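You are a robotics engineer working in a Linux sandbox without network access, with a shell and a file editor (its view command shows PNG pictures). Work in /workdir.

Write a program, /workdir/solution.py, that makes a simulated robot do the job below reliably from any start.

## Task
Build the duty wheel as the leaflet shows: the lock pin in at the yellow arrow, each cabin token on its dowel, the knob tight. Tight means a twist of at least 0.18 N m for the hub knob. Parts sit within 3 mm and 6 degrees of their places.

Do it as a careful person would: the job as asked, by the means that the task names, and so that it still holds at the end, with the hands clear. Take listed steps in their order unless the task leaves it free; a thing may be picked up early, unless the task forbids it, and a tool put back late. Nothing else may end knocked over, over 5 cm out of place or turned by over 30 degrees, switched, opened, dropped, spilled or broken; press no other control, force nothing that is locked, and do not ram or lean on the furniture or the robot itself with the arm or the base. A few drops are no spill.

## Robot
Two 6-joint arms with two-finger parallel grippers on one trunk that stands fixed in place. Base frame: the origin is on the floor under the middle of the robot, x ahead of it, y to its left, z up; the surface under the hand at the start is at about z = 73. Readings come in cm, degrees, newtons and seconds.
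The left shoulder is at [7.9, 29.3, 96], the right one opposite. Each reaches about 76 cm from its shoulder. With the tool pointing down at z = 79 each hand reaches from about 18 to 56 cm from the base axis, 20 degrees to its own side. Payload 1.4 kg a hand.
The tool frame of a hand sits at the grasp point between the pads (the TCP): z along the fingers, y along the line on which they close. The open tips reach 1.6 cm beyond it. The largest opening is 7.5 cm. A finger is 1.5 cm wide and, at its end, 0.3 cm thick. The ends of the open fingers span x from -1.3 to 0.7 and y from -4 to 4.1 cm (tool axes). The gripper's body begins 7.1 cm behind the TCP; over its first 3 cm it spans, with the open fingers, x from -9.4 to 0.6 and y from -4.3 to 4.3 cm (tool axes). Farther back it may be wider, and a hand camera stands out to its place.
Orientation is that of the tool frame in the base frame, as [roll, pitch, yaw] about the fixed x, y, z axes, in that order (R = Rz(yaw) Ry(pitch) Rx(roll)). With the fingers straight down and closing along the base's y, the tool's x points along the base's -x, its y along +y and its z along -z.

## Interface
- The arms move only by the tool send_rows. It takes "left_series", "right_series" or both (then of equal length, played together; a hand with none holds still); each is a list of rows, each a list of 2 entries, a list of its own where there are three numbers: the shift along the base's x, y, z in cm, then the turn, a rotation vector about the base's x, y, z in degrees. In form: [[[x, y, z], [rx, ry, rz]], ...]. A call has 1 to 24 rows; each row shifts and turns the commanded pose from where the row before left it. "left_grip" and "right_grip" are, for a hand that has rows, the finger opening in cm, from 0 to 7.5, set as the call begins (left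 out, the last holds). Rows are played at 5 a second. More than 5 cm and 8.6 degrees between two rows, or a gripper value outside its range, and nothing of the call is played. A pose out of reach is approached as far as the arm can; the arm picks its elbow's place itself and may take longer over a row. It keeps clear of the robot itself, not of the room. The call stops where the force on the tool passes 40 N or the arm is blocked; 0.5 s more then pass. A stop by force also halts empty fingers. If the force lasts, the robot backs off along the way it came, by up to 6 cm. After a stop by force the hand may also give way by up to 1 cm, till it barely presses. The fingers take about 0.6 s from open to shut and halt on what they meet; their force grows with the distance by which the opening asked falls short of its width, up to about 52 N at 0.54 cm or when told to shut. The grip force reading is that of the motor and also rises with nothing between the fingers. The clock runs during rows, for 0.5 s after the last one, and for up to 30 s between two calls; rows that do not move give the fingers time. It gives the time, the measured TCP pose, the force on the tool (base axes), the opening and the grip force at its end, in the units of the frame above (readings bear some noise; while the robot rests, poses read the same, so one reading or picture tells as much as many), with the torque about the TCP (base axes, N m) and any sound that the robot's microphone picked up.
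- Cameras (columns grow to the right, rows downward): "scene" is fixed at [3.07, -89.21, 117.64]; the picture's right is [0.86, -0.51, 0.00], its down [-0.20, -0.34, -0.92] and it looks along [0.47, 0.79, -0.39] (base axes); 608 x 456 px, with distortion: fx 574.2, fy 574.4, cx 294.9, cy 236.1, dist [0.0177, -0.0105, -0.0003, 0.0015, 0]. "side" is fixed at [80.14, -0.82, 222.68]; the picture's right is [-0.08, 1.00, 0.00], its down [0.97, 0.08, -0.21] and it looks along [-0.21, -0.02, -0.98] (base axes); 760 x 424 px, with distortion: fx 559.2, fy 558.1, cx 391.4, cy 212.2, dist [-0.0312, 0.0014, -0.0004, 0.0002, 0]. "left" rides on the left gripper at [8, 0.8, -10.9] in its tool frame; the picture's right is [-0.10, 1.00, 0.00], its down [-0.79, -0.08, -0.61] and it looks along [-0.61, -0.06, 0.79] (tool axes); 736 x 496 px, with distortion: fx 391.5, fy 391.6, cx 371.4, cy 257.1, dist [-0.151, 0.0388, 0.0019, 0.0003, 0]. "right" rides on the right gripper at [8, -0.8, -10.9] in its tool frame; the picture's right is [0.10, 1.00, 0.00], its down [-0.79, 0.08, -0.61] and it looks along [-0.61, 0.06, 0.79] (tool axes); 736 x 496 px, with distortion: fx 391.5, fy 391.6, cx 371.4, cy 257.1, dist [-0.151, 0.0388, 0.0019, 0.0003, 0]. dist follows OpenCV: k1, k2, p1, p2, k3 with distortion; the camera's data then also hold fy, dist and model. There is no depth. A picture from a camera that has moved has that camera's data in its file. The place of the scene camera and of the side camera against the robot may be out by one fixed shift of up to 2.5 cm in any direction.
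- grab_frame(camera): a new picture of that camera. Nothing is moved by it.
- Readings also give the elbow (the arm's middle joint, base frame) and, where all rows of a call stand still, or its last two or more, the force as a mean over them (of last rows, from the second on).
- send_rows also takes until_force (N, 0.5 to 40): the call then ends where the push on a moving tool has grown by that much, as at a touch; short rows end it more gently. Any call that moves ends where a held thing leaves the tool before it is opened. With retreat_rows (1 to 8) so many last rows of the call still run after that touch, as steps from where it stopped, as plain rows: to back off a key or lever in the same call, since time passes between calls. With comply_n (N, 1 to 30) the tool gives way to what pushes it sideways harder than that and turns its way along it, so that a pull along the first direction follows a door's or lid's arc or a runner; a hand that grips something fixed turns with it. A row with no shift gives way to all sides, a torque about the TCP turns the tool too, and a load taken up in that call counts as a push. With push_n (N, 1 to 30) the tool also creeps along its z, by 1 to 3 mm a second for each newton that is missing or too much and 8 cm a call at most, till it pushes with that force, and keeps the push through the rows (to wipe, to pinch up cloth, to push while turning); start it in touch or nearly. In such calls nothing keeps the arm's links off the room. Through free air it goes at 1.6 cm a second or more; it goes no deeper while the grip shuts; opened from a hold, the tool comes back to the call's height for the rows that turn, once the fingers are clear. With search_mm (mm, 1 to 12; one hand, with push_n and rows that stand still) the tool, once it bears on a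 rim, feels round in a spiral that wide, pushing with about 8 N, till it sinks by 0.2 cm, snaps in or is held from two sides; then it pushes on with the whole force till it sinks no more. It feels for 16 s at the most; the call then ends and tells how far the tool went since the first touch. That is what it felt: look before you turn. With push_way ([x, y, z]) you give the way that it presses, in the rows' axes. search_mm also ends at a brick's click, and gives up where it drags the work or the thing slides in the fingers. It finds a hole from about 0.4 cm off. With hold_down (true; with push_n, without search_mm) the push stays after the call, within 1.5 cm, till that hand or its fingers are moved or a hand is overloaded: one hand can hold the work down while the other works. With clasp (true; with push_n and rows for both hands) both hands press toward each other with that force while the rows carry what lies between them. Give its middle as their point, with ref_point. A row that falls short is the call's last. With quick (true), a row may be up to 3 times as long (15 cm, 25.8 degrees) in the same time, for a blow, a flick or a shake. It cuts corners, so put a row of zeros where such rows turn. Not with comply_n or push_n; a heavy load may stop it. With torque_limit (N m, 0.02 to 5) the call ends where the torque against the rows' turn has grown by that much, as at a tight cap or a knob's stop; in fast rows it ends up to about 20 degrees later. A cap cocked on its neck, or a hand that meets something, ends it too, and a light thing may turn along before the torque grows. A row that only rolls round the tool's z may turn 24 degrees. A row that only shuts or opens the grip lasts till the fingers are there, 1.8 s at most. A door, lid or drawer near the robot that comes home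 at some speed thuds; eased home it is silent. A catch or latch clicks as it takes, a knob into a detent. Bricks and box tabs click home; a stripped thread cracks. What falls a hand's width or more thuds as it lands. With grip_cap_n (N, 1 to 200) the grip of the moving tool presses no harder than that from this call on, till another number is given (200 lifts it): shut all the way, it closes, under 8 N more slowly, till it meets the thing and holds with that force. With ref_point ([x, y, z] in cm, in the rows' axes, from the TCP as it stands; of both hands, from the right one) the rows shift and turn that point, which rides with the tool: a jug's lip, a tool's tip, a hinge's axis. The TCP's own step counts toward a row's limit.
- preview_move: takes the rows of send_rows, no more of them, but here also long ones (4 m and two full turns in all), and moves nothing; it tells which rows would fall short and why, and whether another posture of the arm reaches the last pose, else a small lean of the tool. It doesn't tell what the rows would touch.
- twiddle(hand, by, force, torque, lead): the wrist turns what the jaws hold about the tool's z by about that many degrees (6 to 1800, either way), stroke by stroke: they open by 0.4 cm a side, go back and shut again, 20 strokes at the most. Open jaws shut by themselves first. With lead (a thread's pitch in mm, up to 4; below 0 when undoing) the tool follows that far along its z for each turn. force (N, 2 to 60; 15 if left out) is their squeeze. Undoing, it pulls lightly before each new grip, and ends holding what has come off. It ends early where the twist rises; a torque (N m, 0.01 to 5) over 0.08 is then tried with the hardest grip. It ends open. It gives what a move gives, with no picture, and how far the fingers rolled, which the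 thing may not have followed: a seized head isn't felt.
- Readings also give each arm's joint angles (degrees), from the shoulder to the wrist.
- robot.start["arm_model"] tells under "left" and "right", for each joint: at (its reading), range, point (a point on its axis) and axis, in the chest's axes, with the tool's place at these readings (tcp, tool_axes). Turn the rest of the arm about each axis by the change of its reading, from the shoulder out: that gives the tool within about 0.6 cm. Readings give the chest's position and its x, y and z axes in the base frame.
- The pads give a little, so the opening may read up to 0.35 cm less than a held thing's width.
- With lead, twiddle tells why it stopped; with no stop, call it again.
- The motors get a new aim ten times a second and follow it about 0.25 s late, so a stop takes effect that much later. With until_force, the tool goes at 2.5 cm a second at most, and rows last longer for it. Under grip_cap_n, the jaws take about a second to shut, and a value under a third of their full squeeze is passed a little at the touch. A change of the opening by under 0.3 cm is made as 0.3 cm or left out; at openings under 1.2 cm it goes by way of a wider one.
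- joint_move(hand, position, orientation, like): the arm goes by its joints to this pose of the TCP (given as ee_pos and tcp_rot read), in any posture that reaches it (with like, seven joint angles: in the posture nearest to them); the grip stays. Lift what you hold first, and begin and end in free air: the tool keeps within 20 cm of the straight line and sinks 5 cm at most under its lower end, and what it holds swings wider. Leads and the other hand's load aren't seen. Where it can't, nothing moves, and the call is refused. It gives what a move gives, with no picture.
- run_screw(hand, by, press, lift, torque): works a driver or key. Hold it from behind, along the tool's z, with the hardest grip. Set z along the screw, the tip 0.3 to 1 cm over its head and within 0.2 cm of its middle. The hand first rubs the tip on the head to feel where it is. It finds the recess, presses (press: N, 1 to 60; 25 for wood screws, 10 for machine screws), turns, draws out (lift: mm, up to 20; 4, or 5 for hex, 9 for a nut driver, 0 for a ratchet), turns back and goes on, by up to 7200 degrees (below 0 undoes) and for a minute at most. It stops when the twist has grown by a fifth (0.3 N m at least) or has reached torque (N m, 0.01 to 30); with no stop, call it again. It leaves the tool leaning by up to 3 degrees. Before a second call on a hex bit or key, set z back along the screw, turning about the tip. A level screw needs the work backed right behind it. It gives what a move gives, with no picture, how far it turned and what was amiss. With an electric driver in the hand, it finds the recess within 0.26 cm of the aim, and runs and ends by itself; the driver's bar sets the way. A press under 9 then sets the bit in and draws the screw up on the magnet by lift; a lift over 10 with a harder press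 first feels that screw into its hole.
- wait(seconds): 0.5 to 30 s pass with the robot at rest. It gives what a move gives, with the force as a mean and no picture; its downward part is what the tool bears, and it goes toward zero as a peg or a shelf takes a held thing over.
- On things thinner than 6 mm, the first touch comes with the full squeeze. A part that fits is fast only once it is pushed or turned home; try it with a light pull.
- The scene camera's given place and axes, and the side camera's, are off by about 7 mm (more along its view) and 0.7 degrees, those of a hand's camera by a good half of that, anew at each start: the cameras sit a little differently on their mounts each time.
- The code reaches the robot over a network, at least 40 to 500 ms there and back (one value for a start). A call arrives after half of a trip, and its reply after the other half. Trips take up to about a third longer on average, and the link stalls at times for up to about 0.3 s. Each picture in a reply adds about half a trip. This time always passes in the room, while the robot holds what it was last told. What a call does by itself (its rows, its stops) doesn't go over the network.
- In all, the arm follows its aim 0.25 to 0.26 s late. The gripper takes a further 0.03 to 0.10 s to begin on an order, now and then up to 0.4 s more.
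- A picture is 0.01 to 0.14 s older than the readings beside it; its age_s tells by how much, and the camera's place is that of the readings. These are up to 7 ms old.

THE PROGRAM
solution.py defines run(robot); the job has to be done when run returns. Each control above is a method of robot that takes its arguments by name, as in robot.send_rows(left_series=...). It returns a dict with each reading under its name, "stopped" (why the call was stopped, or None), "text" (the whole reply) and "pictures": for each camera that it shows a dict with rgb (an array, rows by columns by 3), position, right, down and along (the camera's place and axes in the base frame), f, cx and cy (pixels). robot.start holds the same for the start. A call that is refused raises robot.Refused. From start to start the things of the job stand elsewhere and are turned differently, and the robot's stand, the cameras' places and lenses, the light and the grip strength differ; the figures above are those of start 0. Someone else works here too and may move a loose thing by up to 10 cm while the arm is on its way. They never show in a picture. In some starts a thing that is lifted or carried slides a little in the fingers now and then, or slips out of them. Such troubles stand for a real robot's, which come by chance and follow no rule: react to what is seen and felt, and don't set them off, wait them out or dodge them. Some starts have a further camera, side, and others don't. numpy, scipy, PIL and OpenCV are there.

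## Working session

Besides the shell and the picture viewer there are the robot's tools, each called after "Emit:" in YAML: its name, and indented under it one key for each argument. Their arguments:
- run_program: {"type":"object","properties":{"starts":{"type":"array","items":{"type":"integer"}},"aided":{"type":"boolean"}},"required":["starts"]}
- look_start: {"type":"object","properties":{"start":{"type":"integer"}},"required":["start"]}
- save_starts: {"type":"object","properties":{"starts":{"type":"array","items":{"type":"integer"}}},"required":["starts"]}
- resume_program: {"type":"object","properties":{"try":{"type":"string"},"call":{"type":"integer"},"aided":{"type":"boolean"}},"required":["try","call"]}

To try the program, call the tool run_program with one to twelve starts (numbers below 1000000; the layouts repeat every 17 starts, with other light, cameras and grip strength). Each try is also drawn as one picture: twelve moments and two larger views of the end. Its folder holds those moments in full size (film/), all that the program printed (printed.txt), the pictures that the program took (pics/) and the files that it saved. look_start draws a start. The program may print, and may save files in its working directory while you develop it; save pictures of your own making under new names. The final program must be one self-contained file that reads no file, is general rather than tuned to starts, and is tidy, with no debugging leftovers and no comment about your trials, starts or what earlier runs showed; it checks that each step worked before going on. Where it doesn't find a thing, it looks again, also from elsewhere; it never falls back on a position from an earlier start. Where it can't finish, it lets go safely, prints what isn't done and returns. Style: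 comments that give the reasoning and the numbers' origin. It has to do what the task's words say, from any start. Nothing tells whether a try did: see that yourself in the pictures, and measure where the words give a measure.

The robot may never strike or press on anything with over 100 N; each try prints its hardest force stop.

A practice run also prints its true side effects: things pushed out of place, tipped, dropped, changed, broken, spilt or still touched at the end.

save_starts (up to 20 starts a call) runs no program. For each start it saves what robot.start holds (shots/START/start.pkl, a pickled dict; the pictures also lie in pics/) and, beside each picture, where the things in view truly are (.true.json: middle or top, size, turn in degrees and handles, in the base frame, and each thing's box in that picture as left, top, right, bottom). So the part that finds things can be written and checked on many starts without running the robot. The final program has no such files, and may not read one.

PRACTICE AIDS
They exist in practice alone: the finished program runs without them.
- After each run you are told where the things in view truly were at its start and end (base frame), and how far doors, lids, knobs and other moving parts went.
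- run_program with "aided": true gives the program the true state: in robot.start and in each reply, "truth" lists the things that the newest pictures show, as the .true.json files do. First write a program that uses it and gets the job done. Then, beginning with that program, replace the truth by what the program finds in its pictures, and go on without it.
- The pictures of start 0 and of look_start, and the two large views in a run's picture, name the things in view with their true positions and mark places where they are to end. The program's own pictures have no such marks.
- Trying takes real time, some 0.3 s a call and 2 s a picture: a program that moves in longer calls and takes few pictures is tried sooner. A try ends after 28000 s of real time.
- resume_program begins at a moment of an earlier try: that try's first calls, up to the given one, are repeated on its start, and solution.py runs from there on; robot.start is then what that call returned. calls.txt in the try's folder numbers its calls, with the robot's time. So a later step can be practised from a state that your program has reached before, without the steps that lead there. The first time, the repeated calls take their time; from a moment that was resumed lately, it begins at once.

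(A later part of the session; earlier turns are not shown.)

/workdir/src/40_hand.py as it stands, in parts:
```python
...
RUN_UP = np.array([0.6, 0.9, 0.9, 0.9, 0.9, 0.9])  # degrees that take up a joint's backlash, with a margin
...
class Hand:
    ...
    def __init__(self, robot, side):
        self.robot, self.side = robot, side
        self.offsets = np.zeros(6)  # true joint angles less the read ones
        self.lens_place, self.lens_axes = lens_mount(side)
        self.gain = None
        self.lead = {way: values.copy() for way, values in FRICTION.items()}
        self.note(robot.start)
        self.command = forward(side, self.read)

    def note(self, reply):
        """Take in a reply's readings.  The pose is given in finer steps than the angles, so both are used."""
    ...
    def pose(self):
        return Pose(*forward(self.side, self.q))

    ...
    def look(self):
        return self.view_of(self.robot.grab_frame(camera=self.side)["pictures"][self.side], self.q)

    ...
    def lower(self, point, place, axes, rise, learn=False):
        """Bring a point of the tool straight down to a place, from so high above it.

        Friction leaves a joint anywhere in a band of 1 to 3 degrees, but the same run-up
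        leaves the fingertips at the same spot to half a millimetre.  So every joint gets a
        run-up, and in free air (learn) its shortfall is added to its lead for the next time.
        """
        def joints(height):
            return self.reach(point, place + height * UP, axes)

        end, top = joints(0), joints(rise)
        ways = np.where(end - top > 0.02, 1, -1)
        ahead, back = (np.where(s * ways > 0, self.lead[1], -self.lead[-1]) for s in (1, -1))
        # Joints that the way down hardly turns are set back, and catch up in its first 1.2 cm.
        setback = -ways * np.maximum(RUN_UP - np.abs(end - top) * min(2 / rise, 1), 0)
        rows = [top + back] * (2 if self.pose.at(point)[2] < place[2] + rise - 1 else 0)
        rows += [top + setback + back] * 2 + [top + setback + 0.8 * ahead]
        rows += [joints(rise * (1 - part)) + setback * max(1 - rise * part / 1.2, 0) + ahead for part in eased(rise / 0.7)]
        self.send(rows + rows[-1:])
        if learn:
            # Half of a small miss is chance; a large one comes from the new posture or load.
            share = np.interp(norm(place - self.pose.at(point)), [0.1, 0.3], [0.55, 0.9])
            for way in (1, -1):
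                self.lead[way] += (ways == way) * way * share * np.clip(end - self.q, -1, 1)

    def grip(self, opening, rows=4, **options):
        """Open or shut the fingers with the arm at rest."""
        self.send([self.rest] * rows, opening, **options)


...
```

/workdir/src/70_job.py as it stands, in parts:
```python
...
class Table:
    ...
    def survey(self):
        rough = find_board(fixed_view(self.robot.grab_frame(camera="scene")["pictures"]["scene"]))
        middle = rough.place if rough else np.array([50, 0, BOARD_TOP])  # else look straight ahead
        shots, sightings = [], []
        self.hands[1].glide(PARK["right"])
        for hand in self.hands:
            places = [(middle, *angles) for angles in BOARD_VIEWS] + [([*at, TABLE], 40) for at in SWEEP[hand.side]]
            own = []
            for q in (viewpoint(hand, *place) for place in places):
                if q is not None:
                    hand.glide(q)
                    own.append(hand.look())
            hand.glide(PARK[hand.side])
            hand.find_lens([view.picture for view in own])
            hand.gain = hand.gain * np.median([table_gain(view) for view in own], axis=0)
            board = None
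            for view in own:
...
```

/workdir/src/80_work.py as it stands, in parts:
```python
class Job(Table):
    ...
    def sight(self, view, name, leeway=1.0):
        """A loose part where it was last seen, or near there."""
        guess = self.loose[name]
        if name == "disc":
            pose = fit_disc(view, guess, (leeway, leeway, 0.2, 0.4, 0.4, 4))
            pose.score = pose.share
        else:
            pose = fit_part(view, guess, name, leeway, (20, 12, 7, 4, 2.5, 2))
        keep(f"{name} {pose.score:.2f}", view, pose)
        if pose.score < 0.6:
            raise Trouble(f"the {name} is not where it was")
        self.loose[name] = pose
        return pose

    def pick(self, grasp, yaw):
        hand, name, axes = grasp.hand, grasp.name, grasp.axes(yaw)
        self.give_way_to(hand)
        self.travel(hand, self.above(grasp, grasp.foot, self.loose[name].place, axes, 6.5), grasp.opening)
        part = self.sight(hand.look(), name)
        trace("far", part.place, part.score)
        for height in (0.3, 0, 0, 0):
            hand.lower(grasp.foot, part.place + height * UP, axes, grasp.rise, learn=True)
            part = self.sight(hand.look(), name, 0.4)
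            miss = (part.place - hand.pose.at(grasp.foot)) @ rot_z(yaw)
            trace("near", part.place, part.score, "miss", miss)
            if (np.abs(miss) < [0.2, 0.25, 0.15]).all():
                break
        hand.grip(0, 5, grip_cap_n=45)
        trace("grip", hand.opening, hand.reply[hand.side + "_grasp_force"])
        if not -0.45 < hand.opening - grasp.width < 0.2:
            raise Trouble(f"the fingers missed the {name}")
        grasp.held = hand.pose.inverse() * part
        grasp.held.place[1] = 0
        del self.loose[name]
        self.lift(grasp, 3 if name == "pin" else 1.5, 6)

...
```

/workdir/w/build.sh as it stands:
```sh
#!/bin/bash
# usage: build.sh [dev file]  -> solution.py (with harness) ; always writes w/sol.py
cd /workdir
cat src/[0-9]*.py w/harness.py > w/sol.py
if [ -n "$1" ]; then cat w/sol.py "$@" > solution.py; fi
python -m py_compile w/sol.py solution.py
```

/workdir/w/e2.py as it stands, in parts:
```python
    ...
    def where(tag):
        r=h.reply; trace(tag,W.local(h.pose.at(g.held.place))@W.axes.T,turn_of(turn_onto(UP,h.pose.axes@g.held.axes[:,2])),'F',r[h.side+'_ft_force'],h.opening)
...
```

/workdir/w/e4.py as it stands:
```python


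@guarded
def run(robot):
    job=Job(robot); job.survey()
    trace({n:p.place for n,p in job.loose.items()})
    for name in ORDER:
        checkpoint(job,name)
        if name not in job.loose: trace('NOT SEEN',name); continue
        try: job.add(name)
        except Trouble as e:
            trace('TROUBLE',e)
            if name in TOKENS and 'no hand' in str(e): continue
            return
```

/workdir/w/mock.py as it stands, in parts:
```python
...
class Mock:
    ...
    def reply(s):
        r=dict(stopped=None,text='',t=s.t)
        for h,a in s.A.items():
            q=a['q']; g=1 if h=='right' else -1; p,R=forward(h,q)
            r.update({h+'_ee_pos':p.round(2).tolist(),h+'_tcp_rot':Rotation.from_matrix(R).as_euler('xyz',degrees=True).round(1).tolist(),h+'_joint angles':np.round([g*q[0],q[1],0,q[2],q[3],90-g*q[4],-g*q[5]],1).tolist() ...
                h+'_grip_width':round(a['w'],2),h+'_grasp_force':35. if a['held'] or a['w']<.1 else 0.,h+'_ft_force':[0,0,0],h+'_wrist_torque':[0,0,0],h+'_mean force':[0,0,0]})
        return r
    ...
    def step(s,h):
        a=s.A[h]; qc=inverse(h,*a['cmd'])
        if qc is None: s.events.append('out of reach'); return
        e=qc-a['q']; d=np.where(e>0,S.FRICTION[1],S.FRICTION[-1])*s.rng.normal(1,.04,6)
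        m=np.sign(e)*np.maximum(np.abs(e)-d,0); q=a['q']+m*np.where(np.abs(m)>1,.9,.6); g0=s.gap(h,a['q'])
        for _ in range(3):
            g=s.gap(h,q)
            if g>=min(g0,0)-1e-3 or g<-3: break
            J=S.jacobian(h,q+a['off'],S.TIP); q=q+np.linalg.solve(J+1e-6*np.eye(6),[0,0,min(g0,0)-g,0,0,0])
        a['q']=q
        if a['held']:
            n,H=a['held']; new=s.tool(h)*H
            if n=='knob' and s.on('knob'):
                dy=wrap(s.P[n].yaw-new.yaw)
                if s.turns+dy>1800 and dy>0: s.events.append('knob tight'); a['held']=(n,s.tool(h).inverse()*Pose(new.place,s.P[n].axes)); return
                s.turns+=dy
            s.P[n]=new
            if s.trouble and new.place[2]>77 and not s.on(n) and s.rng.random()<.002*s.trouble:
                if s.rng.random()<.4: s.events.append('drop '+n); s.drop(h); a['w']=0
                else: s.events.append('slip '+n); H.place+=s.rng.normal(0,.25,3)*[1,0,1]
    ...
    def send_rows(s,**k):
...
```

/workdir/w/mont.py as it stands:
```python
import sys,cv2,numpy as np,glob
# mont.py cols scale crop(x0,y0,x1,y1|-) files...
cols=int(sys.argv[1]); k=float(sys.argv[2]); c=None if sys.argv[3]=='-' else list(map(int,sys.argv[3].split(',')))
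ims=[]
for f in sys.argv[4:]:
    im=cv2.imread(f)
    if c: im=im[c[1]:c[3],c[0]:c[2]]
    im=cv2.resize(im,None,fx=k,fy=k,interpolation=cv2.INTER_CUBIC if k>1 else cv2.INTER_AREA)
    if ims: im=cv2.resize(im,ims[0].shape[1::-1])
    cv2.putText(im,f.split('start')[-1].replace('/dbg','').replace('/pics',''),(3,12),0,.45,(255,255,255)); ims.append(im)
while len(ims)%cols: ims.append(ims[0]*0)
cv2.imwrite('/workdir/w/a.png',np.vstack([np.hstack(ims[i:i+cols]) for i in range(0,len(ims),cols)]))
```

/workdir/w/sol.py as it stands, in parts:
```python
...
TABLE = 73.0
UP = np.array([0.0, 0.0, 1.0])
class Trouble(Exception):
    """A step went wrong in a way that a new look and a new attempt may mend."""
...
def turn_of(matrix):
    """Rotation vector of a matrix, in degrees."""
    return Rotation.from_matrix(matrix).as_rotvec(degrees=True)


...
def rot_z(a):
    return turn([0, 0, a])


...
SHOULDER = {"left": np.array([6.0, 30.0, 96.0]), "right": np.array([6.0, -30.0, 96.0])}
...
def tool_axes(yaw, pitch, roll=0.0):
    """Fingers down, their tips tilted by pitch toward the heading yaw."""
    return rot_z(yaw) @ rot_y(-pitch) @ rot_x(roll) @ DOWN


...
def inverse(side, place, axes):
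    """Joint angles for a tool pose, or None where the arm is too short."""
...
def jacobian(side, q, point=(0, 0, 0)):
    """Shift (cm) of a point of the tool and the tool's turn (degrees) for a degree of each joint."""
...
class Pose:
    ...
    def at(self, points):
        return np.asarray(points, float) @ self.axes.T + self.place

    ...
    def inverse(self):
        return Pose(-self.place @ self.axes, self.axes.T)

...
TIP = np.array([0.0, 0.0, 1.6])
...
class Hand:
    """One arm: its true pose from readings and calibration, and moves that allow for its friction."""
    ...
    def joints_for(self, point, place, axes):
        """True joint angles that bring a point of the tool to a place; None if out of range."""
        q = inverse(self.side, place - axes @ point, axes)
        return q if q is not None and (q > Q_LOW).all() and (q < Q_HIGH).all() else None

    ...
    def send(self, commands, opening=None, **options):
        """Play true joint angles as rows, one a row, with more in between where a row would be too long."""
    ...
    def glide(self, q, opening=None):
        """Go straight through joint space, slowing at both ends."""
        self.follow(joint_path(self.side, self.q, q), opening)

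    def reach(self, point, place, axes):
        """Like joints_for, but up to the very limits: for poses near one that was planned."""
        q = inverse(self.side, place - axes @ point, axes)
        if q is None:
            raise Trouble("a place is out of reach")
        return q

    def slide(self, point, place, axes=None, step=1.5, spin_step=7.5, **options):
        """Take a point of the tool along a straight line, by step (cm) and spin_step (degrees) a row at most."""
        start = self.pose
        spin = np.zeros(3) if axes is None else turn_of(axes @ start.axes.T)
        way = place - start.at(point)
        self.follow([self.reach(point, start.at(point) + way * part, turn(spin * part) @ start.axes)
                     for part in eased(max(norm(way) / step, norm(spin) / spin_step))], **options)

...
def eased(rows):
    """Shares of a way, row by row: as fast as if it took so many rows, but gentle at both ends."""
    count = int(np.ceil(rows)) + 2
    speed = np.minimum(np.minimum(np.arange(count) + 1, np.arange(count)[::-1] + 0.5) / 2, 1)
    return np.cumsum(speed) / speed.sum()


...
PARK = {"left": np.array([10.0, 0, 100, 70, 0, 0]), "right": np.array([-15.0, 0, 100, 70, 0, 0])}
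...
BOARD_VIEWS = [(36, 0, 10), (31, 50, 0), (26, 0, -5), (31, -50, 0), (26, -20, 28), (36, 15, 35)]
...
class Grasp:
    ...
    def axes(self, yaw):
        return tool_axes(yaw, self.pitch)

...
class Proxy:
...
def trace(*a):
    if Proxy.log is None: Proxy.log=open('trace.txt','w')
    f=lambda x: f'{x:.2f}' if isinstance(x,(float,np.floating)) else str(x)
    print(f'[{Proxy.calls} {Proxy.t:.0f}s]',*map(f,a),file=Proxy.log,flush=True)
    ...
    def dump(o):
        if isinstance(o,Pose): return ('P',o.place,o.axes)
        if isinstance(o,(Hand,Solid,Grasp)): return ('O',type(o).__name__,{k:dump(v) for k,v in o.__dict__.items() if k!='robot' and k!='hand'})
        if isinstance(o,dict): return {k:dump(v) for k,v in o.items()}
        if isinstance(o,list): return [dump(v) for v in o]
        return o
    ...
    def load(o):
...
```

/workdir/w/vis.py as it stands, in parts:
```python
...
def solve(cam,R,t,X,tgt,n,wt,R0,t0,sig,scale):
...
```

```bash
cd /workdir; python - <<'E'
s=open('src/70_job.py').read()
a=s.index("SWEEP = "); b=s.index("\n",a)
s=s[:a]+'''# Spots (x, y) and yaws for the hand cameras, chosen so that their pictures together cover the table.
SWEEP = {"left": [(34, 22, 60), (46, 42, 60), (66, 30, 0), (34, 26, 0), (46, 14, -60), (46, 42, -90)],
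         "right": [(66, -30, 60), (46, -42, 60), (46, -30, -60), (26, -30, -60), (50, -42, -90)]}'''+s[b:]
s=s.replace('''            places = [(middle, *angles) for angles in BOARD_VIEWS] + [([*at, TABLE], 40) for at in SWEEP[hand.side]]
''','''            places = [(middle, *angles) for angles in BOARD_VIEWS]
            places += [([x, y, TABLE], 40, yaw) for x, y, yaw in SWEEP[hand.side]]
''')
open('src/70_job.py','w').write(s)
s=open('src/40_hand.py').read()
s=s.replace('''        ways = np.where(end - top > 0.02, 1, -1)
        ahead, back = (np.where(s * ways > 0, self.lead[1], -self.lead[-1]) for s in (1, -1))
        # Joints that the way down hardly turns are set back, and catch up in its first 1.2 cm.
        setback = -ways * np.maximum(RUN_UP - np.abs(end - top) * min(2 / rise, 1), 0)
''','''        # Joints that the way down hardly turns keep their direction from the last time.
        # They are set back, and catch up in its first 1.2 cm.
        last = end - joints(1.5)
        ways = self.ways = np.where(np.abs(last) > 0.15, np.sign(last), self.ways)
        ahead, back = (np.where(s * ways > 0, self.lead[1], -self.lead[-1]) for s in (1, -1))
        setback = -ways * np.maximum(RUN_UP - ways * last, 0)
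''')
s=s.replace("        self.note(robot.start)\n","        self.ways = np.ones(6)\n        self.note(robot.start)\n")
open('src/40_hand.py','w').write(s)
s=open('src/80_work.py').read()
a=s.index("        for height in (0.3, 0, 0, 0):"); b=s.index("        hand.grip(0, 5, grip_cap_n=45)")
s=s[:a]+'''        for _ in range(3):
            for height in (0.7, 0):
                hand.lower(grasp.foot, part.place + height * UP, axes, grasp.rise - height, learn=height > 0)
                part = self.sight(hand.look(), name, 0.4)
                miss = (part.place - hand.pose.at(grasp.foot)) @ rot_z(yaw)
                trace("near", part.place, part.score, "miss", miss + height * UP)
            if (np.abs(miss) < [0.3, 0.35, 0.2]).all():
                break
'''+s[b:]
s=s.replace("if pose.score < 0.6:\n            raise Trouble(f\"the {name} is not where","if pose.score < 0.42:\n            raise Trouble(f\"the {name} is not where")
open('src/80_work.py','w').write(s)
E
w/build.sh w/e4.py && python w/mock.py 2 7
```

```text
2 t=478 not placed: ['pin', 'knob'] events {} real 20s
7 t=239 not placed: ['pin', 'blue', 'yellow', 'red', 'green', 'purple', 'orange', 'collar', 'knob'] events {} real 11s
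```

Emit:
run_program:
  starts: [4,7]

```text
start 4: the program ran to its end; ended at 123 s after 71 calls; force stops 1, the hardest at 40 N; side effects: duty board is still touched; picture: runs/016_start4/film.png
truly, at the start (base frame, cm): duty board middle [52.5, -11.0, 76.2], turned -90.0 degrees; spacer ring middle [62.3, 9.9, 73.4], turned 177.0 degrees; brass collar middle [41.1, 20.0, 73.4], turned -9.0 degrees; dowel disc middle [35.2, -45.3, 74.2], turned 116.0 degrees; lock pin middle [68.7, -30.3, 75.7], turned -55.0 degrees; blue cabin token middle [24.9, 11.3, 73.7], turned 95.0 degrees; yellow cabin token middle [48.6, 9.6, 73.7], turned 76.0 degrees; red cabin token middle [41.5, 33.3, 73.7], turned -17.0 degrees; green cabin token middle [32.9, 4.5, 73.7], turned 46.0 degrees; purple cabin token middle [62.1, 27.6, 73.7], turned 92.0 degrees; orange cabin token middle [55.5, 9.4, 73.7], turned -101.0 degrees; hub knob middle [57.0, 20.6, 74.1], turned 128.0 degrees; pin holder middle [62.5, -33.0, 74.6], turned -90.0 degrees
truly, at the end (base frame, cm): duty board middle [52.5, -11.0, 76.2], turned -90.0 degrees; spacer ring middle [52.5, -11.0, 74.9], turned 157.0 degrees; brass collar middle [41.1, 20.0, 73.4], turned -9.0 degrees; dowel disc middle [35.2, -45.3, 74.2], turned 116.0 degrees; lock pin middle [68.7, -30.3, 75.7], turned -55.0 degrees; blue cabin token middle [24.9, 11.3, 73.7], turned 95.0 degrees; yellow cabin token middle [48.6, 9.6, 73.7], turned 76.0 degrees; red cabin token middle [41.5, 33.3, 73.7], turned -17.0 degrees; green cabin token middle [32.9, 4.5, 73.7], turned 46.0 degrees; purple cabin token middle [62.1, 27.6, 73.7], turned 92.0 degrees; orange cabin token middle [55.5, 9.4, 73.7], turned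 -101.0 degrees; hub knob middle [57.0, 20.6, 74.1], turned 128.0 degrees; pin holder middle [62.5, -33.0, 74.6], turned -90.0 degrees; leaflet middle [81.9, -9.3, 86.3], turned -89.0 degrees

start 7: the program ran to its end; ended at 160 s after 96 calls; force stops 0; side effects: none; picture: runs/016_start7/film.png
truly, at the start (base frame, cm): duty board middle [47.7, 5.2, 76.2], turned -1.0 degrees; spacer ring middle [61.4, 30.1, 73.4], turned 75.0 degrees; brass collar middle [40.0, 27.4, 73.4], turned 3.0 degrees; dowel disc middle [27.6, -29.8, 74.2], turned 31.0 degrees; lock pin middle [56.9, -17.4, 75.7], turned 80.0 degrees; blue cabin token middle [39.1, 38.2, 73.7], turned -91.0 degrees; yellow cabin token middle [47.3, 26.2, 73.7], turned -97.0 degrees; red cabin token middle [37.9, 46.9, 73.7], turned 121.0 degrees; green cabin token middle [26.4, 23.6, 73.7], turned -66.0 degrees; purple cabin token middle [49.1, 49.1, 73.7], turned -73.0 degrees; orange cabin token middle [51.1, 37.4, 73.7], turned -102.0 degrees; hub knob middle [56.5, 45.4, 74.1], turned 49.0 degrees; pin holder middle [62.5, -18.0, 74.6], turned -90.0 degrees
truly, at the end (base frame, cm): duty board middle [47.7, 5.2, 76.2], turned -1.0 degrees; spacer ring middle [47.7, 5.3, 74.9], turned 43.0 degrees; brass collar middle [40.0, 27.4, 73.4], turned 3.0 degrees; dowel disc middle [27.6, -29.8, 74.2], turned 31.0 degrees; lock pin middle [56.9, -17.4, 75.7], turned 80.0 degrees; blue cabin token middle [39.1, 38.2, 73.7], turned -91.0 degrees; yellow cabin token middle [47.3, 26.2, 73.7], turned -97.0 degrees; red cabin token middle [37.9, 46.9, 73.7], turned 121.0 degrees; green cabin token middle [26.4, 23.6, 73.7], turned -66.0 degrees; purple cabin token middle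 [49.1, 49.1, 73.7], turned -73.0 degrees; orange cabin token middle [51.1, 37.4, 73.7], turned -102.0 degrees; hub knob middle [56.5, 45.4, 74.1], turned 49.0 degrees; pin holder middle [62.5, -18.0, 74.6], turned -90.0 degrees
```

```bash
cd /workdir; cut -c1-170 runs/016_start4/trace.txt; echo; cut -c1-170 runs/016_start7/trace.txt; python w/mont.py 3 0.7 - $(ls runs/016_start4/dbg/*.jpg | tail -3) $(ls runs/016_start7/dbg/*.jpg | tail -3)
```

```text
[50 82s] calibration 15 [0.16 0.13 0.09 0.25 0.33 0.19] [ 52.79 -11.67  74.4 ] -90.78
[50 82s] {'spacer': array([63.12,  8.77, 73.39]), 'disc': array([ 34.41, -46.39,  73.17]), 'pin': array([ 69.18, -31.24,  72.7 ]), 'blue': array([25.35, 11.42, 73.04]), '
[50 82s] CHECKPOINT spacer
[50 82s] ===== spacer 2.22 left 35 -20.39 -41.69
[52 92s] far [62.83  9.31 72.89] 0.78
[54 95s] near [62.92  9.52 72.73] 0.72 miss [-0.06  0.49 -0.61]
[56 98s] near [62.9   9.51 72.71] 0.53 miss [ 0.21 -0.01  0.13]
[57 99s] grip 4.75 43.40
[60 106s]   held [-0.26 -0.01  0.03] up [-0.2 -0.3] 0.92 101
[60 106s]   at [-0.05  0.2   7.45] lean 0.33 wheel [ 52.95 -11.89  74.38] 0.25 0.96 158 F [-1.2, 0.2, 0.6]
[62 108s]   held [-0.27  0.02  0.04] up [-0.52 -0.54] 0.86 95
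[62 108s]   at [-0.33 -0.01  5.05] lean 0.58 wheel [ 53.15 -11.65  74.35] 0.24 0.93 156 F [1.2, -1.0, 1.0]
[64 112s]   held [-0.27  0.06  0.01] up [-1.09 -0.9 ] 0.82 89
[64 112s]   at [0.03 0.03 4.47] lean 1.15 wheel [ 53.16 -11.66  74.36] 0.26 0.93 155 F [0.9, -1.1, 1.2]
[66 115s]   held [-0.24 -0.01 -0.02] up [-0.05 -0.18] 0.81 89
[66 115s]   at [-0.    0.04  4.03] lean 1.19 wheel [ 53.08 -11.84  74.17] 0.21 0.91 160 F [-9.5, 8.7, 12.7]
[68 118s]   held [-0.21 -0.03 -0.08] up [0.34 0.11] 0.80 89
[68 118s]   at [-0.09  0.08  4.02] lean 1.58 wheel [ 52.87 -12.01  74.12] 0.22 0.94 164 F [-8.3, 7.2, 18.5]
[70 122s]   held [-0.11  0.11 -0.44] up [-1.42 -1.37] 0.77 85
[70 122s]   at [-0.23  0.38  4.21] lean 2.62 wheel [ 52.87 -12.04  74.1 ] 0.21 0.93 158 F [-13.4, 12.9, 18.4]
[71 123s] TROUBLE the left arm was stopped: stopped in row 2 (left hand): the force on the tool passed its limit at 40 N (the readings are from after the stop); the comma

[50 82s] calibration 16 [0.06 0.13 0.13 0.36 0.26 0.19] [47.24  4.66 74.4 ] -1.28
[50 82s] {'spacer': array([60.82, 30.31, 72.73]), 'disc': array([ 26.2 , -31.02,  72.68]), 'pin': array([ 56.21, -18.19,  72.98]), 'blue': array([38.84, 37.89, 72.62]), '
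[50 82s] CHECKPOINT spacer
[50 82s] ===== spacer 1.36 left 15 0.32 -31.56
[52 91s] far [61.32 29.37 73.03] 0.97
[54 94s] near [61.3  29.8  72.95] 0.93 miss [0.41 0.5  0.09]
[56 97s] near [61.31 29.82 72.95] 0.93 miss [-0.21 -0.06 -0.36]
[58 100s] near [61.31 29.81 72.98] 0.84 miss [ 0.46 -0.04  0.61]
[60 103s] near [61.35 29.81 73.04] 0.79 miss [0.43 0.04 0.22]
[62 106s] near [61.34 29.82 72.97] 0.95 miss [-0.17  0.01 -0.26]
[64 109s] near [61.34 29.81 72.96] 0.94 miss [-0.28 -0.02 -0.57]
[65 111s] grip 4.72 43.90
[68 116s]   held [0.27 0.02 0.43] up [-0.84 -0.22] 0.96 126
[68 116s]   at [-0.06 -0.08  7.32] lean 0.36 wheel [47.31  4.43 74.49] 0.48 0.99 191 F [3.7, -2.2, -1.2]
[70 119s]   held [0.28 0.02 0.41] up [-0.84  0.03] 0.85 112
[70 119s]   at [ 0.22 -0.41  6.26] lean 0.89 wheel [47.36  4.66 74.29] 0.25 0.99 187 F [-0.1, -0.7, 1.3]
[72 122s]   held [0.29 0.01 0.4 ] up [-0.96 -0.07] 0.89 116
[72 122s]   at [0.06 0.14 4.06] lean 0.45 wheel [47.34  4.62 74.29] 0.27 0.99 202 F [0.4, -0.3, 1.7]
[74 125s]   held [0.3  0.02 0.36] up [-0.95 -0.01] 0.70 91
[74 125s]   at [-0.11  0.14  0.09] lean 0.04 wheel [47.26  4.54 74.28] 0.26 0.97 194 F [-1.1, 0.2, 4.8]
[77 128s] done [-0.12  0.17  0.21] 0.68
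[77 128s] CHECKPOINT disc
[77 128s] ===== disc 1.26 right 15 37.11 19.83
[83 144s] far [ 26.46 -30.5   72.84] 1.00
[85 145s] near [ 26.36 -30.32  72.76] 0.97 miss [ 0.62 -0.17 -1.11]
[87 148s] near [ 26.36 -30.32  72.74] 0.98 miss [ 0.66 -0.2  -1.84]
[89 150s] near [ 26.38 -30.31  72.75] 1.00 miss [ 0.63 -0.25 -1.71]
[91 153s] near [ 26.37 -30.31  72.75] 0.99 miss [ 0.86 -0.62 -1.96]
[93 155s] near [ 26.4  -30.33  72.77] 1.00 miss [ 0.71 -0.61 -1.99]
[95 158s] near [ 26.39 -30.31  72.75] 0.99 miss [ 1.32 -0.96 -2.17]
[96 160s] grip 0.00 18.10
[96 160s] TROUBLE the fingers missed the disc
```

View /workdir/w/a.png

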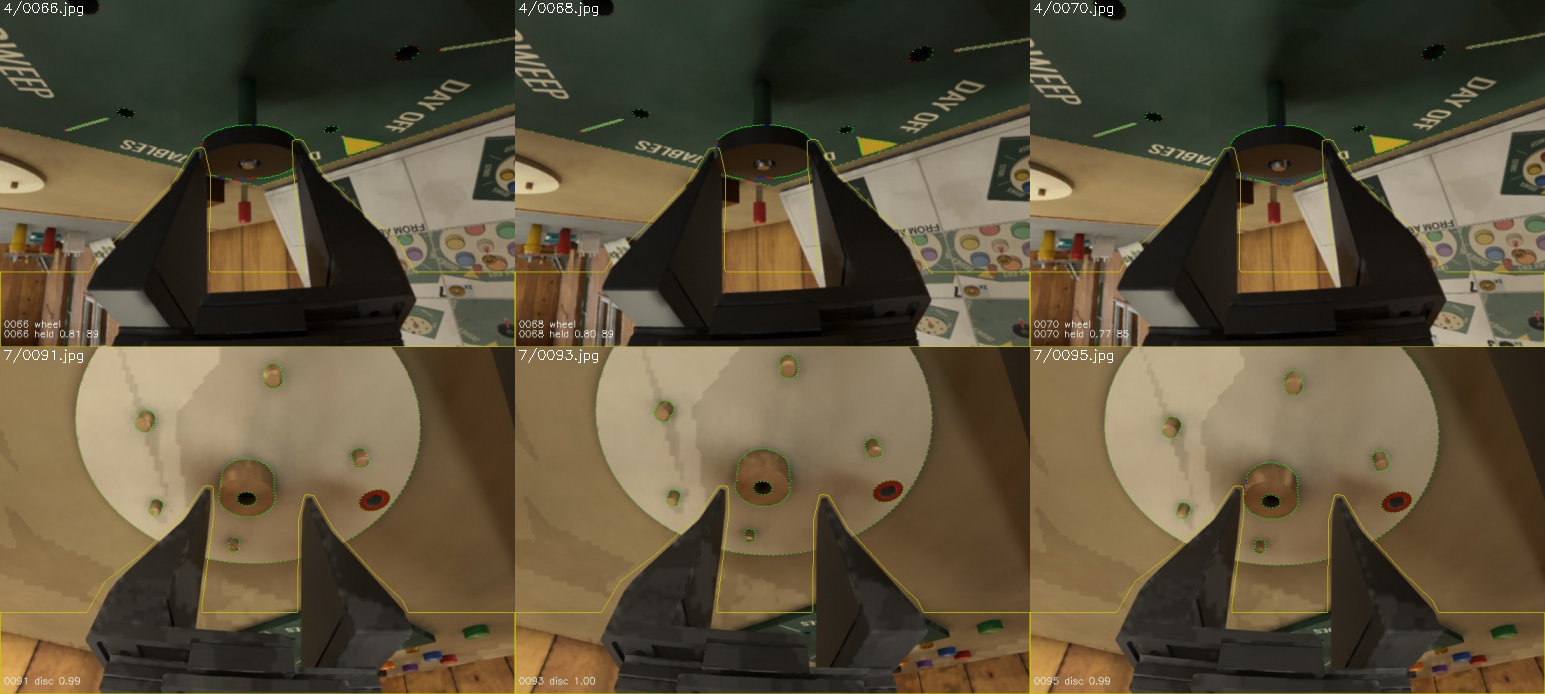

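```bash
cd /workdir; cat > w/e5.py <<'E'


@guarded
def run(robot):
    h=Hand(robot,'right'); rng=np.random.default_rng(1); log=[]
    trace('normal:',robot.send_rows(right_series=[[[0,0,0],[0,0,0]]])['text'][:300])
    def prev(place,axes):
        r=robot.preview_move(right_series=[[(place-h.command[0]).tolist(),turn_of(axes@h.command[1].T).tolist()]]); return r
    for k,(x,z,yaw,p) in enumerate([(26.4,75.6,37,15),(26.4,75.6,60,15),(26.4,75.6,80,15),(26.4,75.6,37,0),(26.4,75.6,0,0),(29,75.6,0,0),(32,75.6,0,0),(35,75.6,0,0),(21,75,80,0),(23,75,80,0),(90,75,0,0)]):
        r=prev(np.array([x,-30.3,z]),tool_axes(yaw,p)); trace(x,yaw,p,inverse('right',np.array([x,-30.3,z]),tool_axes(yaw,p)),r['text'][:330],[k_ for k_ in r] if k==0 else '')
    for ip,(r,pitch,yaw) in enumerate([(42,0,0),(46,0,0),(52,15,0),(55,15,0),(55,25,0),(55,35,0),(62,35,0),(62,44,0),(66,44,0),(68,47,0)]):
        place=SHOULDER['right']*[1,1,0]+rot_z(-8)@[r,0,74.5]; axes=tool_axes(yaw-8,pitch)
        q=h.joints_for(TIP,place+5*UP-[1,0,0],axes)
        if q is None or h.joints_for(TIP,place,axes) is None: trace('skip',r,pitch); continue
        h.glide(q); E=[]
        for k in range(10):
            p=place+rng.normal(0,.05,3)+.7*UP*(1-k%2); lead={w:v.copy() for w,v in h.lead.items()}
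            h.lower(TIP,p,axes,2.05-.7*(1-k%2),learn=k%2==0); t=h.reach(TIP,p,axes)
            E.append(h.pose.at(TIP)-p); log.append((ip,k,t,h.q-t,h.ways.copy(),lead,E[-1]))
        E=np.array(E); trace(r,pitch,t,h.ways,'\n   x',E[:,0],'\n   y',E[:,1],'\n   z',E[:,2])
    pickle.dump(log,open('log.pkl','wb'))
    h.glide(PARK['right']); axes=tool_axes(37,15)
    h.glide(inverse('right',np.array([26.4,-30.3,82]),axes)); h.slide(TIP,np.array([26.4,-30.3,76.]),axes); trace(h.pose.at(TIP),h.reply['text'][:600],h.reply['stopped'])
    try: h.slide(TIP,np.array([21,-30.3,77.]),axes)
    except Trouble as e: trace('T',e)
    trace(h.pose.at(TIP),h.reply['text'][:600],h.reply['stopped'])
E
w/build.sh w/e5.py
```

```text
(no output)
```

Emit:
run_program:
  starts: [7]

```text
start 7: the program ran to its end; ended at 316 s after 126 calls; force stops 0; side effects: none; picture: runs/017_start7/film.png
truly, at the start (base frame, cm): duty board middle [47.7, 5.2, 76.2], turned -1.0 degrees; spacer ring middle [61.4, 30.1, 73.4], turned 75.0 degrees; brass collar middle [40.0, 27.4, 73.4], turned 3.0 degrees; dowel disc middle [27.6, -29.8, 74.2], turned 31.0 degrees; lock pin middle [56.9, -17.4, 75.7], turned 80.0 degrees; blue cabin token middle [39.1, 38.2, 73.7], turned -91.0 degrees; yellow cabin token middle [47.3, 26.2, 73.7], turned -97.0 degrees; red cabin token middle [37.9, 46.9, 73.7], turned 121.0 degrees; green cabin token middle [26.4, 23.6, 73.7], turned -66.0 degrees; purple cabin token middle [49.1, 49.1, 73.7], turned -73.0 degrees; orange cabin token middle [51.1, 37.4, 73.7], turned -102.0 degrees; hub knob middle [56.5, 45.4, 74.1], turned 49.0 degrees; pin holder middle [62.5, -18.0, 74.6], turned -90.0 degrees
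truly, at the end (base frame, cm): duty board middle [47.7, 5.2, 76.2], turned -1.0 degrees; spacer ring middle [61.4, 30.1, 73.4], turned 75.0 degrees; brass collar middle [40.0, 27.4, 73.4], turned 3.0 degrees; dowel disc middle [27.6, -29.8, 74.2], turned 31.0 degrees; lock pin middle [56.9, -17.4, 75.7], turned 80.0 degrees; blue cabin token middle [39.1, 38.2, 73.7], turned -91.0 degrees; yellow cabin token middle [47.3, 26.2, 73.7], turned -97.0 degrees; red cabin token middle [37.9, 46.9, 73.7], turned 121.0 degrees; green cabin token middle [26.4, 23.6, 73.7], turned -66.0 degrees; purple cabin token middle [49.1, 49.1, 73.7], turned -73.0 degrees; orange cabin token middle [51.1, 37.4, 73.7], turned -102.0 degrees; hub knob middle [56.5, 45.4, 74.1], turned 49.0 degrees; pin holder middle [62.5, -18.0, 74.6], turned -90.0 degrees
```

```bash
cd /workdir; cut -c1-700 runs/017_start7/trace.txt
```

```text
[1 1s] normal: t: 0.8
left_ee_pos: [35.65, 28.21, 94.81]
left_tcp_rot: [-179.6, 1.0, 179.7]
left_ft_force: [0.2, -0.5, -0.5]
left_mean force: [0.03, 0.21, 0.09]
left_wrist_torque: [0.0, -0.02, 0.03]
left_grip_width: 7.49
left_grasp_force: 0.1
left_joint angles: [2.9, 14.5, 0.0, 95.3, 69.3, 89.7, 2.6]
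left_elbow: [
[2 1s] 26.40 37 15 [ -0.94   9.71 154.67   3.69   9.16  36.98] right hand would fall short: row 1 (row 1: the arm would meet the robot's body; short by 2.5 cm and 3.0 degrees; no clear posture reaches the last pose from here; it does with the tool turned by [-15.0, 2.0, -3.0] degrees about the base axes) ['stopped', 'text', 'right hand would fall short', 'pictures']
[3 1s] 26.40 60 15 [ -0.98  10.42 153.25   8.92  13.08  60.12] every row is in reach 
[4 1s] 26.40 80 15 [ -0.99  11.36 151.69  14.55  14.81  80.68] every row is in reach 
[5 1s] 26.40 37 0 [  5.61  18.96 142.57  18.47  -0.    31.39] every row is in reach 
[6 1s] 26.40 0 0 [ -0.69  20.1  140.69  19.21  -0.     0.69] every row is in reach 
[7 1s] 29 0 0 [ -0.63  23.93 134.2   21.87  -0.     0.63] every row is in reach 
[8 1s] 32 0 0 [ -0.57  28.34 126.43  25.23  -0.     0.57] every row is in reach 
[9 1s] 35 0 0 [ -0.51  32.83 118.28  28.89  -0.     0.51] every row is in reach 
[10 1s] 21 80 0 [ 14.35   8.82 161.03  10.16  -0.    65.65] right hand would fall short: row 1 (row 1: the arm would meet the robot's body; short by 7.8 cm and 17.0 degrees; no clear posture reaches the last pose from here; it does with the tool turned by [-17.0, 25.0, 0.0] degrees about the base axes) 
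[11 1s] 23 80 0 [ 12.79  11.88 156.58  11.54  -0.    67.21] every row is in reach 
[12 1s] 90 0 0 None right hand would fall short: row 1 (row 1: joint 4 at its end (1 is at the shoulder); short by 46.8 cm and 1.0 degrees; no clear posture reaches the last pose from here) 
[23 34s] 42 0 [-7.99 55.12 74.38 50.49 -0.   -0.01] [ 1.  1.  1. -1.  1.  1.] 
   x [0.01 0.05 0.1  0.07 0.04 0.08 0.04 0.04 0.01 0.01] 
   y [-0.16 -0.01 -0.01 -0.01  0.04 -0.02 -0.06  0.05  0.04  0.03] 
   z [ 0.11  0.07  0.06  0.05  0.    0.11  0.09  0.02 -0.   -0.03]
[34 64s] 46 0 [-8.07 65.84 53.3  60.86 -0.    0.07] [ 1.  1.  1. -1.  1.  1.] 
   x [-0.31 -0.03  0.4  -0.04 -0.12  0.02 -0.3   0.16  0.33  0.  ] 
   y [ 0.14 -0.01 -0.17  0.    0.03  0.01  0.12 -0.02 -0.07 -0.04] 
   z [-0.26  0.09  0.35  0.   -0.09  0.09 -0.15 -0.02  0.17  0.02]
[45 94s] 52 15 [-7.98 63.08 58.05 43.87 -0.01 -0.02] [ 1.  1.  1. -1.  1.  1.] 
   x [-0.09  0.01  0.07  0.02  0.   -0.04 -0.   -0.02  0.04 -0.03] 
   y [-0.03 -0.06 -0.04 -0.03 -0.05  0.06  0.07  0.01 -0.02 -0.08] 
   z [-0.01  0.09  0.16 -0.05 -0.06 -0.01  0.04 -0.03 -0.    0.  ]
[56 124s] 55 15 [-8.05 75.23 33.76 56.01  0.01  0.05] [ 1.  1.  1. -1.  1.  1.] 
   x [-0.52  0.07 -0.25  0.43  0.2   0.48 -0.32 -0.06  0.57 -0.05] 
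   y [ 0.1  -0.07 -0.03  0.05  0.03 -0.06 -0.01  0.02 -0.1   0.06] 
   z [-1.06  0.14 -0.6   0.88  1.03  0.75 -0.27 -1.    0.65 -0.04]
[67 154s] 55 25 [-7.98 60.04 66.23 28.74 -0.01 -0.02] [ 1.  1.  1. -1.  1.  1.] 
   x [ 0.2  -0.16  0.02 -0.12 -0.15  0.17  0.06  0.03 -0.01  0.01] 
   y [ 0.1  -0.05 -0.03  0.07  0.03  0.   -0.09  0.02  0.05 -0.04] 
   z [ 0.3  -0.15  0.05 -0.2  -0.1   0.13  0.08  0.09 -0.06  0.07]
[78 184s] 55 35 [-7.97 52.32 85.3   7.38 -0.02 -0.02] [ 1.  1.  1. -1.  1.  1.] 
   x [-0.16  0.13  0.2  -0.08 -0.09  0.05  0.08  0.03 -0.05 -0.03] 
   y [-0.06  0.02  0.05 -0.    0.07 -0.1  -0.1   0.04  0.06 -0.05] 
   z [-0.25  0.19  0.27 -0.22 -0.16  0.03  0.1   0.09 -0.04 -0.03]
[89 214s] 62 35 [-8.04 69.89 50.15 24.96  0.02  0.03] [ 1.  1.  1. -1.  1.  1.] 
   x [-0.24  0.18  0.31 -0.03  0.02  0.03 -0.11 -0.13  0.12 -0.12] 
   y [-0.   -0.04 -0.07  0.02  0.01  0.1  -0.    0.12 -0.01  0.01] 
   z [-0.24  0.25  0.49 -0.12 -0.01  0.07 -0.18 -0.15  0.1  -0.1 ]
[100 244s] 62 44 [-8.03 62.36 70.61  3.03  0.02  0.02] [ 1.  1.  1. -1.  1.  1.] 
   x [ 0.04  0.02  0.   -0.05  0.03 -0.06 -0.07 -0.03  0.06 -0.02] 
   y [ 0.12 -0.08 -0.03  0.09 -0.01  0.04 -0.09  0.11 -0.    0.14] 
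   z [ 0.05  0.09 -0.13 -0.01  0.13 -0.08 -0.12  0.01  0.06  0.08]
[111 274s] 66 44 [-7.96 73.4  47.89 14.71 -0.03 -0.03] [ 1.  1.  1. -1.  1.  1.] 
   x [-0.1   0.16 -0.07 -0.03 -0.06 -0.04  0.08 -0.05  0.06  0.09] 
   y [ 0.04  0.07  0.12  0.02 -0.08  0.   -0.01  0.04  0.04  0.01] 
   z [-0.08  0.2   0.02 -0.03 -0.1  -0.03  0.15 -0.04  0.11  0.1 ]
[122 305s] 68 47 [-7.91 78.15 39.94 14.92 -0.07 -0.06] [ 1.  1.  1. -1.  1.  1.] 
   x [-0.05 -0.17 -0.2   0.03  0.21 -0.42 -0.03 -0.16 -0.29  0.26] 
   y [ 0.05  0.02  0.02 -0.11 -0.04 -0.04 -0.1   0.05  0.06 -0.04] 
   z [-0.18 -0.17 -0.19  0.01  0.32 -0.22  0.05 -0.26 -0.69  0.59]
[125 314s] [ 26.59 -30.32  76.09] t: 313.8
left_ee_pos: [35.63, 28.2, 94.8]
left_tcp_rot: [-179.6, 0.9, 179.6]
left_ft_force: [0.0, -0.7, 0.5]
left_wrist_torque: [-0.01, 0.03, -0.02]
left_grip_width: 7.49
left_grasp_force: 0.1
left_joint angles: [2.9, 14.5, 0.0, 95.3, 69.3, 89.7, 2.6]
left_elbow: [14.6, 29.61, 121.62]
right_ee_pos: [26.27, -30.57, 77.64]
right_tcp_rot: [179.8, 14.7, -143.0]
right_ft_force: [0.4, -0.2, 1.0]
right_wrist_torque: [-0.09, 0.04, -0.07]
right_grip_width: 7.49
right_grasp_force: 0.1
right_joint angles: [-1.6, 4.0, 0.0, 153.2, 11.4, 80.8, -37.7]
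right_elbow: [9.8, -30.11, 122.31]
right joints allow a t None
[126 316s] [ 23.24 -30.35  77.55] t: 315.6
left_ee_pos: [35.63, 28.2, 94.8]
left_tcp_rot: [-179.6, 0.9, 179.6]
left_ft_force: [0.0, -0.5, -0.4]
left_wrist_torque: [-0.04, 0.02, -0.02]
left_grip_width: 7.49
left_grasp_force: 0.1
left_joint angles: [2.9, 14.5, 0.0, 95.3, 69.3, 89.7, 2.6]
left_elbow: [14.6, 29.61, 121.62]
right_ee_pos: [22.88, -30.6, 79.08]
right_tcp_rot: [-179.0, 16.1, -142.7]
right_ft_force: [1.9, 0.7, 0.1]
right_wrist_torque: [0.0, -0.02, -0.04]
right_grip_width: 7.49
right_grasp_force: 0.0
right_joint angles: [-2.1, -9.6, 0.0, 160.7, 15.7, 80.7, -38.1]
right_elbow: [3.6, -29.9, 121.98]
right hand out of reach None
```

```bash
cd /workdir; python - <<'E'
import pickle,numpy as np
np.set_printoptions(precision=2,suppress=True,linewidth=190)
L=pickle.load(open('runs/017_start7/log.pkl','rb'))
for ip,k,t,e,w,lead,E in L:
    if ip in(1,3,6,9): 
        ld=np.where(w>0,lead[1],-lead[-1]); print(ip,k,'err',e[1:4],'lead',ld[1:4],'lag',(ld-e)[1:4],w[1:4],E)
E
```

```text
1 0 err [ 0.39 -0.02  0.44] lead [ 1.71  0.64 -0.93] lag [ 1.32  0.66 -1.37] [ 1.  1. -1.] [-0.31  0.14 -0.26]
1 1 err [-0.28  0.33 -0.12] lead [ 1.36  0.66 -1.32] lag [ 1.64  0.33 -1.2 ] [ 1.  1. -1.] [-0.03 -0.01  0.09]
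1 2 err [-0.13 -0.7   0.04] lead [ 1.36  0.66 -1.32] lag [ 1.49  1.36 -1.36] [ 1.  1. -1.] [ 0.4  -0.17  0.35]
1 3 err [-0.42  0.79 -0.57] lead [ 1.48  1.29 -1.36] lag [ 1.9   0.5  -0.79] [ 1.  1. -1.] [-0.04  0.    0.  ]
1 4 err [-0.18  0.59 -0.31] lead [ 1.48  1.29 -1.36] lag [ 1.66  0.7  -1.05] [ 1.  1. -1.] [-0.12  0.03 -0.09]
1 5 err [ 0.11 -0.41  0.38] lead [ 1.6   0.9  -1.16] lag [ 1.49  1.31 -1.54] [ 1.  1. -1.] [0.02 0.01 0.09]
1 6 err [0.05 0.36 0.22] lead [ 1.6   0.9  -1.16] lag [ 1.55  0.54 -1.37] [ 1.  1. -1.] [-0.3   0.12 -0.15]
1 7 err [-0.09  0.14 -0.46] lead [ 1.55  0.58 -1.35] lag [ 1.64  0.44 -0.89] [ 1.  1. -1.] [ 0.16 -0.02 -0.02]
1 8 err [-0.13 -0.26 -0.32] lead [ 1.55  0.58 -1.35] lag [ 1.69  0.84 -1.03] [ 1.  1. -1.] [ 0.33 -0.07  0.17]
1 9 err [ 0.08 -0.2   0.16] lead [ 1.67  0.81 -1.06] lag [ 1.59  1.01 -1.22] [ 1.  1. -1.] [ 0.   -0.04  0.02]
3 0 err [ 0.9   0.5  -0.11] lead [ 1.87  0.63 -0.92] lag [ 0.96  0.14 -0.81] [ 1.  1. -1.] [-0.52  0.1  -1.06]
3 1 err [-0.08 -0.14  0.04] lead [ 1.05  0.19 -0.82] lag [ 1.13  0.33 -0.86] [ 1.  1. -1.] [ 0.07 -0.07  0.14]
3 2 err [ 0.19  0.93 -0.63] lead [ 1.05  0.19 -0.82] lag [ 0.86 -0.74 -0.18] [ 1.  1. -1.] [-0.25 -0.03 -0.6 ]
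3 3 err [-0.6  -0.7   0.31] lead [ 0.88 -0.65 -0.25] lag [ 1.48  0.05 -0.55] [ 1.  1. -1.] [0.43 0.05 0.88]
3 4 err [-0.55 -1.19  1.25] lead [ 0.88 -0.65 -0.25] lag [ 1.43  0.55 -1.5 ] [ 1.  1. -1.] [0.2  0.03 1.03]
3 5 err [-0.53 -0.53 -0.08] lead [ 1.37  0.25 -1.15] lag [ 1.9   0.78 -1.07] [ 1.  1. -1.] [ 0.48 -0.06  0.75]
3 6 err [0.19 0.16 0.38] lead [ 1.37  0.25 -1.15] lag [ 1.18  0.09 -1.52] [ 1.  1. -1.] [-0.32 -0.01 -0.27]
3 7 err [ 0.83  0.57 -1.2 ] lead [ 1.2   0.11 -1.49] lag [ 0.37 -0.46 -0.28] [ 1.  1. -1.] [-0.06  0.02 -1.  ]
3 8 err [-0.23 -0.89 -0.15] lead [ 1.2   0.11 -1.49] lag [ 1.43  1.   -1.34] [ 1.  1. -1.] [ 0.57 -0.1   0.65]
3 9 err [ 0.35 -0.64  0.52] lead [ 1.4   0.91 -1.35] lag [ 1.05  1.55 -1.87] [ 1.  1. -1.] [-0.05  0.06 -0.04]
6 0 err [0.14 0.03 0.43] lead [ 1.72  0.74 -1.19] lag [ 1.58  0.7  -1.61] [ 1.  1. -1.] [-0.24 -0.   -0.24]
6 1 err [-0.39  0.48 -0.72] lead [ 1.6   0.71 -1.57] lag [ 1.99  0.22 -0.85] [ 1.  1. -1.] [ 0.18 -0.04  0.25]
6 2 err [-0.25 -0.33 -0.14] lead [ 1.6   0.71 -1.57] lag [ 1.85  1.04 -1.43] [ 1.  1. -1.] [ 0.31 -0.07  0.49]
6 3 err [-0.03  0.36 -0.35] lead [ 1.82  1.   -1.45] lag [ 1.85  0.64 -1.1 ] [ 1.  1. -1.] [-0.03  0.02 -0.12]
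6 4 err [ 0.13 -0.26  0.17] lead [ 1.82  1.   -1.45] lag [ 1.69  1.26 -1.61] [ 1.  1. -1.] [ 0.02  0.01 -0.01]
6 5 err [-0.1   0.06 -0.03] lead [ 1.75  1.15 -1.54] lag [ 1.85  1.08 -1.51] [ 1.  1. -1.] [0.03 0.1  0.07]
6 6 err [-0.05  0.48 -0.3 ] lead [ 1.75  1.15 -1.54] lag [ 1.8   0.66 -1.23] [ 1.  1. -1.] [-0.11 -0.   -0.18]
6 7 err [ 0.24 -0.36  0.6 ] lead [ 1.79  0.78 -1.31] lag [ 1.55  1.14 -1.91] [ 1.  1. -1.] [-0.13  0.12 -0.15]
6 8 err [-0.18  0.32 -0.56] lead [ 1.79  0.78 -1.31] lag [ 1.97  0.46 -0.75] [ 1.  1. -1.] [ 0.12 -0.01  0.1 ]
6 9 err [ 0.21 -0.38  0.6 ] lead [ 1.91  0.57 -0.95] lag [ 1.7   0.95 -1.55] [ 1.  1. -1.] [-0.12  0.01 -0.1 ]
9 0 err [-0.29  1.14 -1.03] lead [ 1.92  0.72 -1.26] lag [ 2.22 -0.43 -0.22] [ 1.  1. -1.] [-0.05  0.05 -0.18]
9 1 err [-0.26  0.77 -0.26] lead [ 2.13  0.   -0.54] lag [ 2.39 -0.77 -0.28] [ 1.  1. -1.] [-0.17  0.02 -0.17]
9 2 err [-0.15  0.49  0.07] lead [ 2.13  0.   -0.54] lag [ 2.28 -0.49 -0.62] [ 1.  1. -1.] [-0.2   0.02 -0.19]
9 3 err [ 0.45 -1.07  0.79] lead [ 2.26 -0.42 -0.61] lag [ 1.81  0.65 -1.4 ] [ 1.  1. -1.] [ 0.03 -0.11  0.01]
9 4 err [ 0.21 -0.98  0.45] lead [ 2.26 -0.42 -0.61] lag [ 2.05  0.55 -1.05] [ 1.  1. -1.] [ 0.21 -0.04  0.32]
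9 5 err [-0.28  0.46  0.81] lead [ 2.07  0.46 -1.01] lag [ 2.35 -0.   -1.82] [ 1.  1. -1.] [-0.42 -0.04 -0.22]
9 6 err [-0.11  0.12 -0.01] lead [ 2.07  0.46 -1.01] lag [ 2.18  0.33 -1.  ] [ 1.  1. -1.] [-0.03 -0.1   0.05]
9 7 err [ 0.02  0.33 -0.01] lead [ 2.14  0.39 -1.  ] lag [ 2.11  0.06 -0.99] [ 1.  1. -1.] [-0.16  0.05 -0.26]
9 8 err [ 0.28  0.65 -0.3 ] lead [ 2.14  0.39 -1.  ] lag [ 1.86 -0.26 -0.7 ] [ 1.  1. -1.] [-0.29  0.06 -0.69]
9 9 err [-0.51  0.15 -0.42] lead [ 1.89 -0.19 -0.73] lag [ 2.39 -0.35 -0.31] [ 1.  1. -1.] [ 0.26 -0.04  0.59]
```

```bash
cd /workdir; cat > w/e6.py <<'E'


def low2(h,point,place,axes,rise,step,ease,k,pause):
    def joints(z): return h.reach(point,place+z*UP,axes)
    end=joints(0); J=jacobian(h.side,end,point); out=rot_z(end[0])@[1,0,0]
    n=np.linalg.solve(J,np.r_[out,0,0,0]); n=n/n[2]
    def path(z):
        q=joints(z)
        if k: q=q+n*(end[2]-k*z-q[2])
        return q
    last=end-path(1.5); ways=np.where(np.abs(last)>.15,np.sign(last),1)
    ahead,back=(np.where(s*ways>0,h.lead[1],-h.lead[-1]) for s in(1,-1)); setback=-ways*np.maximum(RUN_UP-ways*last,0)
    top=path(rise); m=int(np.ceil(rise/step))
    rows=[top+back]*2+[top+setback+back]*2+([top+setback+f*ahead+(1-f)*back for f in(.4,.7,.9)] if pause else [top+setback+.8*ahead])
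    rows+=[path(rise*(1-p))+setback*max(1-rise*p/1.2,0)+ahead for p in (eased(m) if ease else np.arange(1,m+1)/m)]
    h.send(rows+rows[-1:]); return end

@guarded
def run(robot):
    h=Hand(robot,'right'); rng=np.random.default_rng(1); log=[]
    for ip,(r,pitch,yaw) in enumerate([(46,0,0),(55,15,0),(55,25,0),(62,35,0)]):
        place=SHOULDER['right']*[1,1,0]+rot_z(-8)@[r,0,74.8]; axes=tool_axes(yaw-8,pitch)
        h.glide(h.joints_for(TIP,place+5*UP-[1,0,0],axes))
        for var in [(.7,1,0,0),(.7,1,0,1),(.3,0,0,1),(.7,0,0,1),(.7,1,1,1),(.7,1,-1,1),(.7,1,-4,1),(.35,0,-4,1)]:
            E=[]
            for k in range(8):
                p=place+rng.normal(0,.08,3)+.7*UP*(1-k%2)
                q=low2(h,TIP,p,axes,2.5-.7*(1-k%2),*var); E.append(np.r_[(h.q-q)[1:4],(h.pose.at(TIP)-p)@rot_z(-8)])
            E=np.array(E); trace(r,pitch,var,'mean',E.mean(0)[3:],'sd',E.std(0)[:3],E.std(0)[3:])
E
w/build.sh w/e6.py
```

```text
(no output)
```

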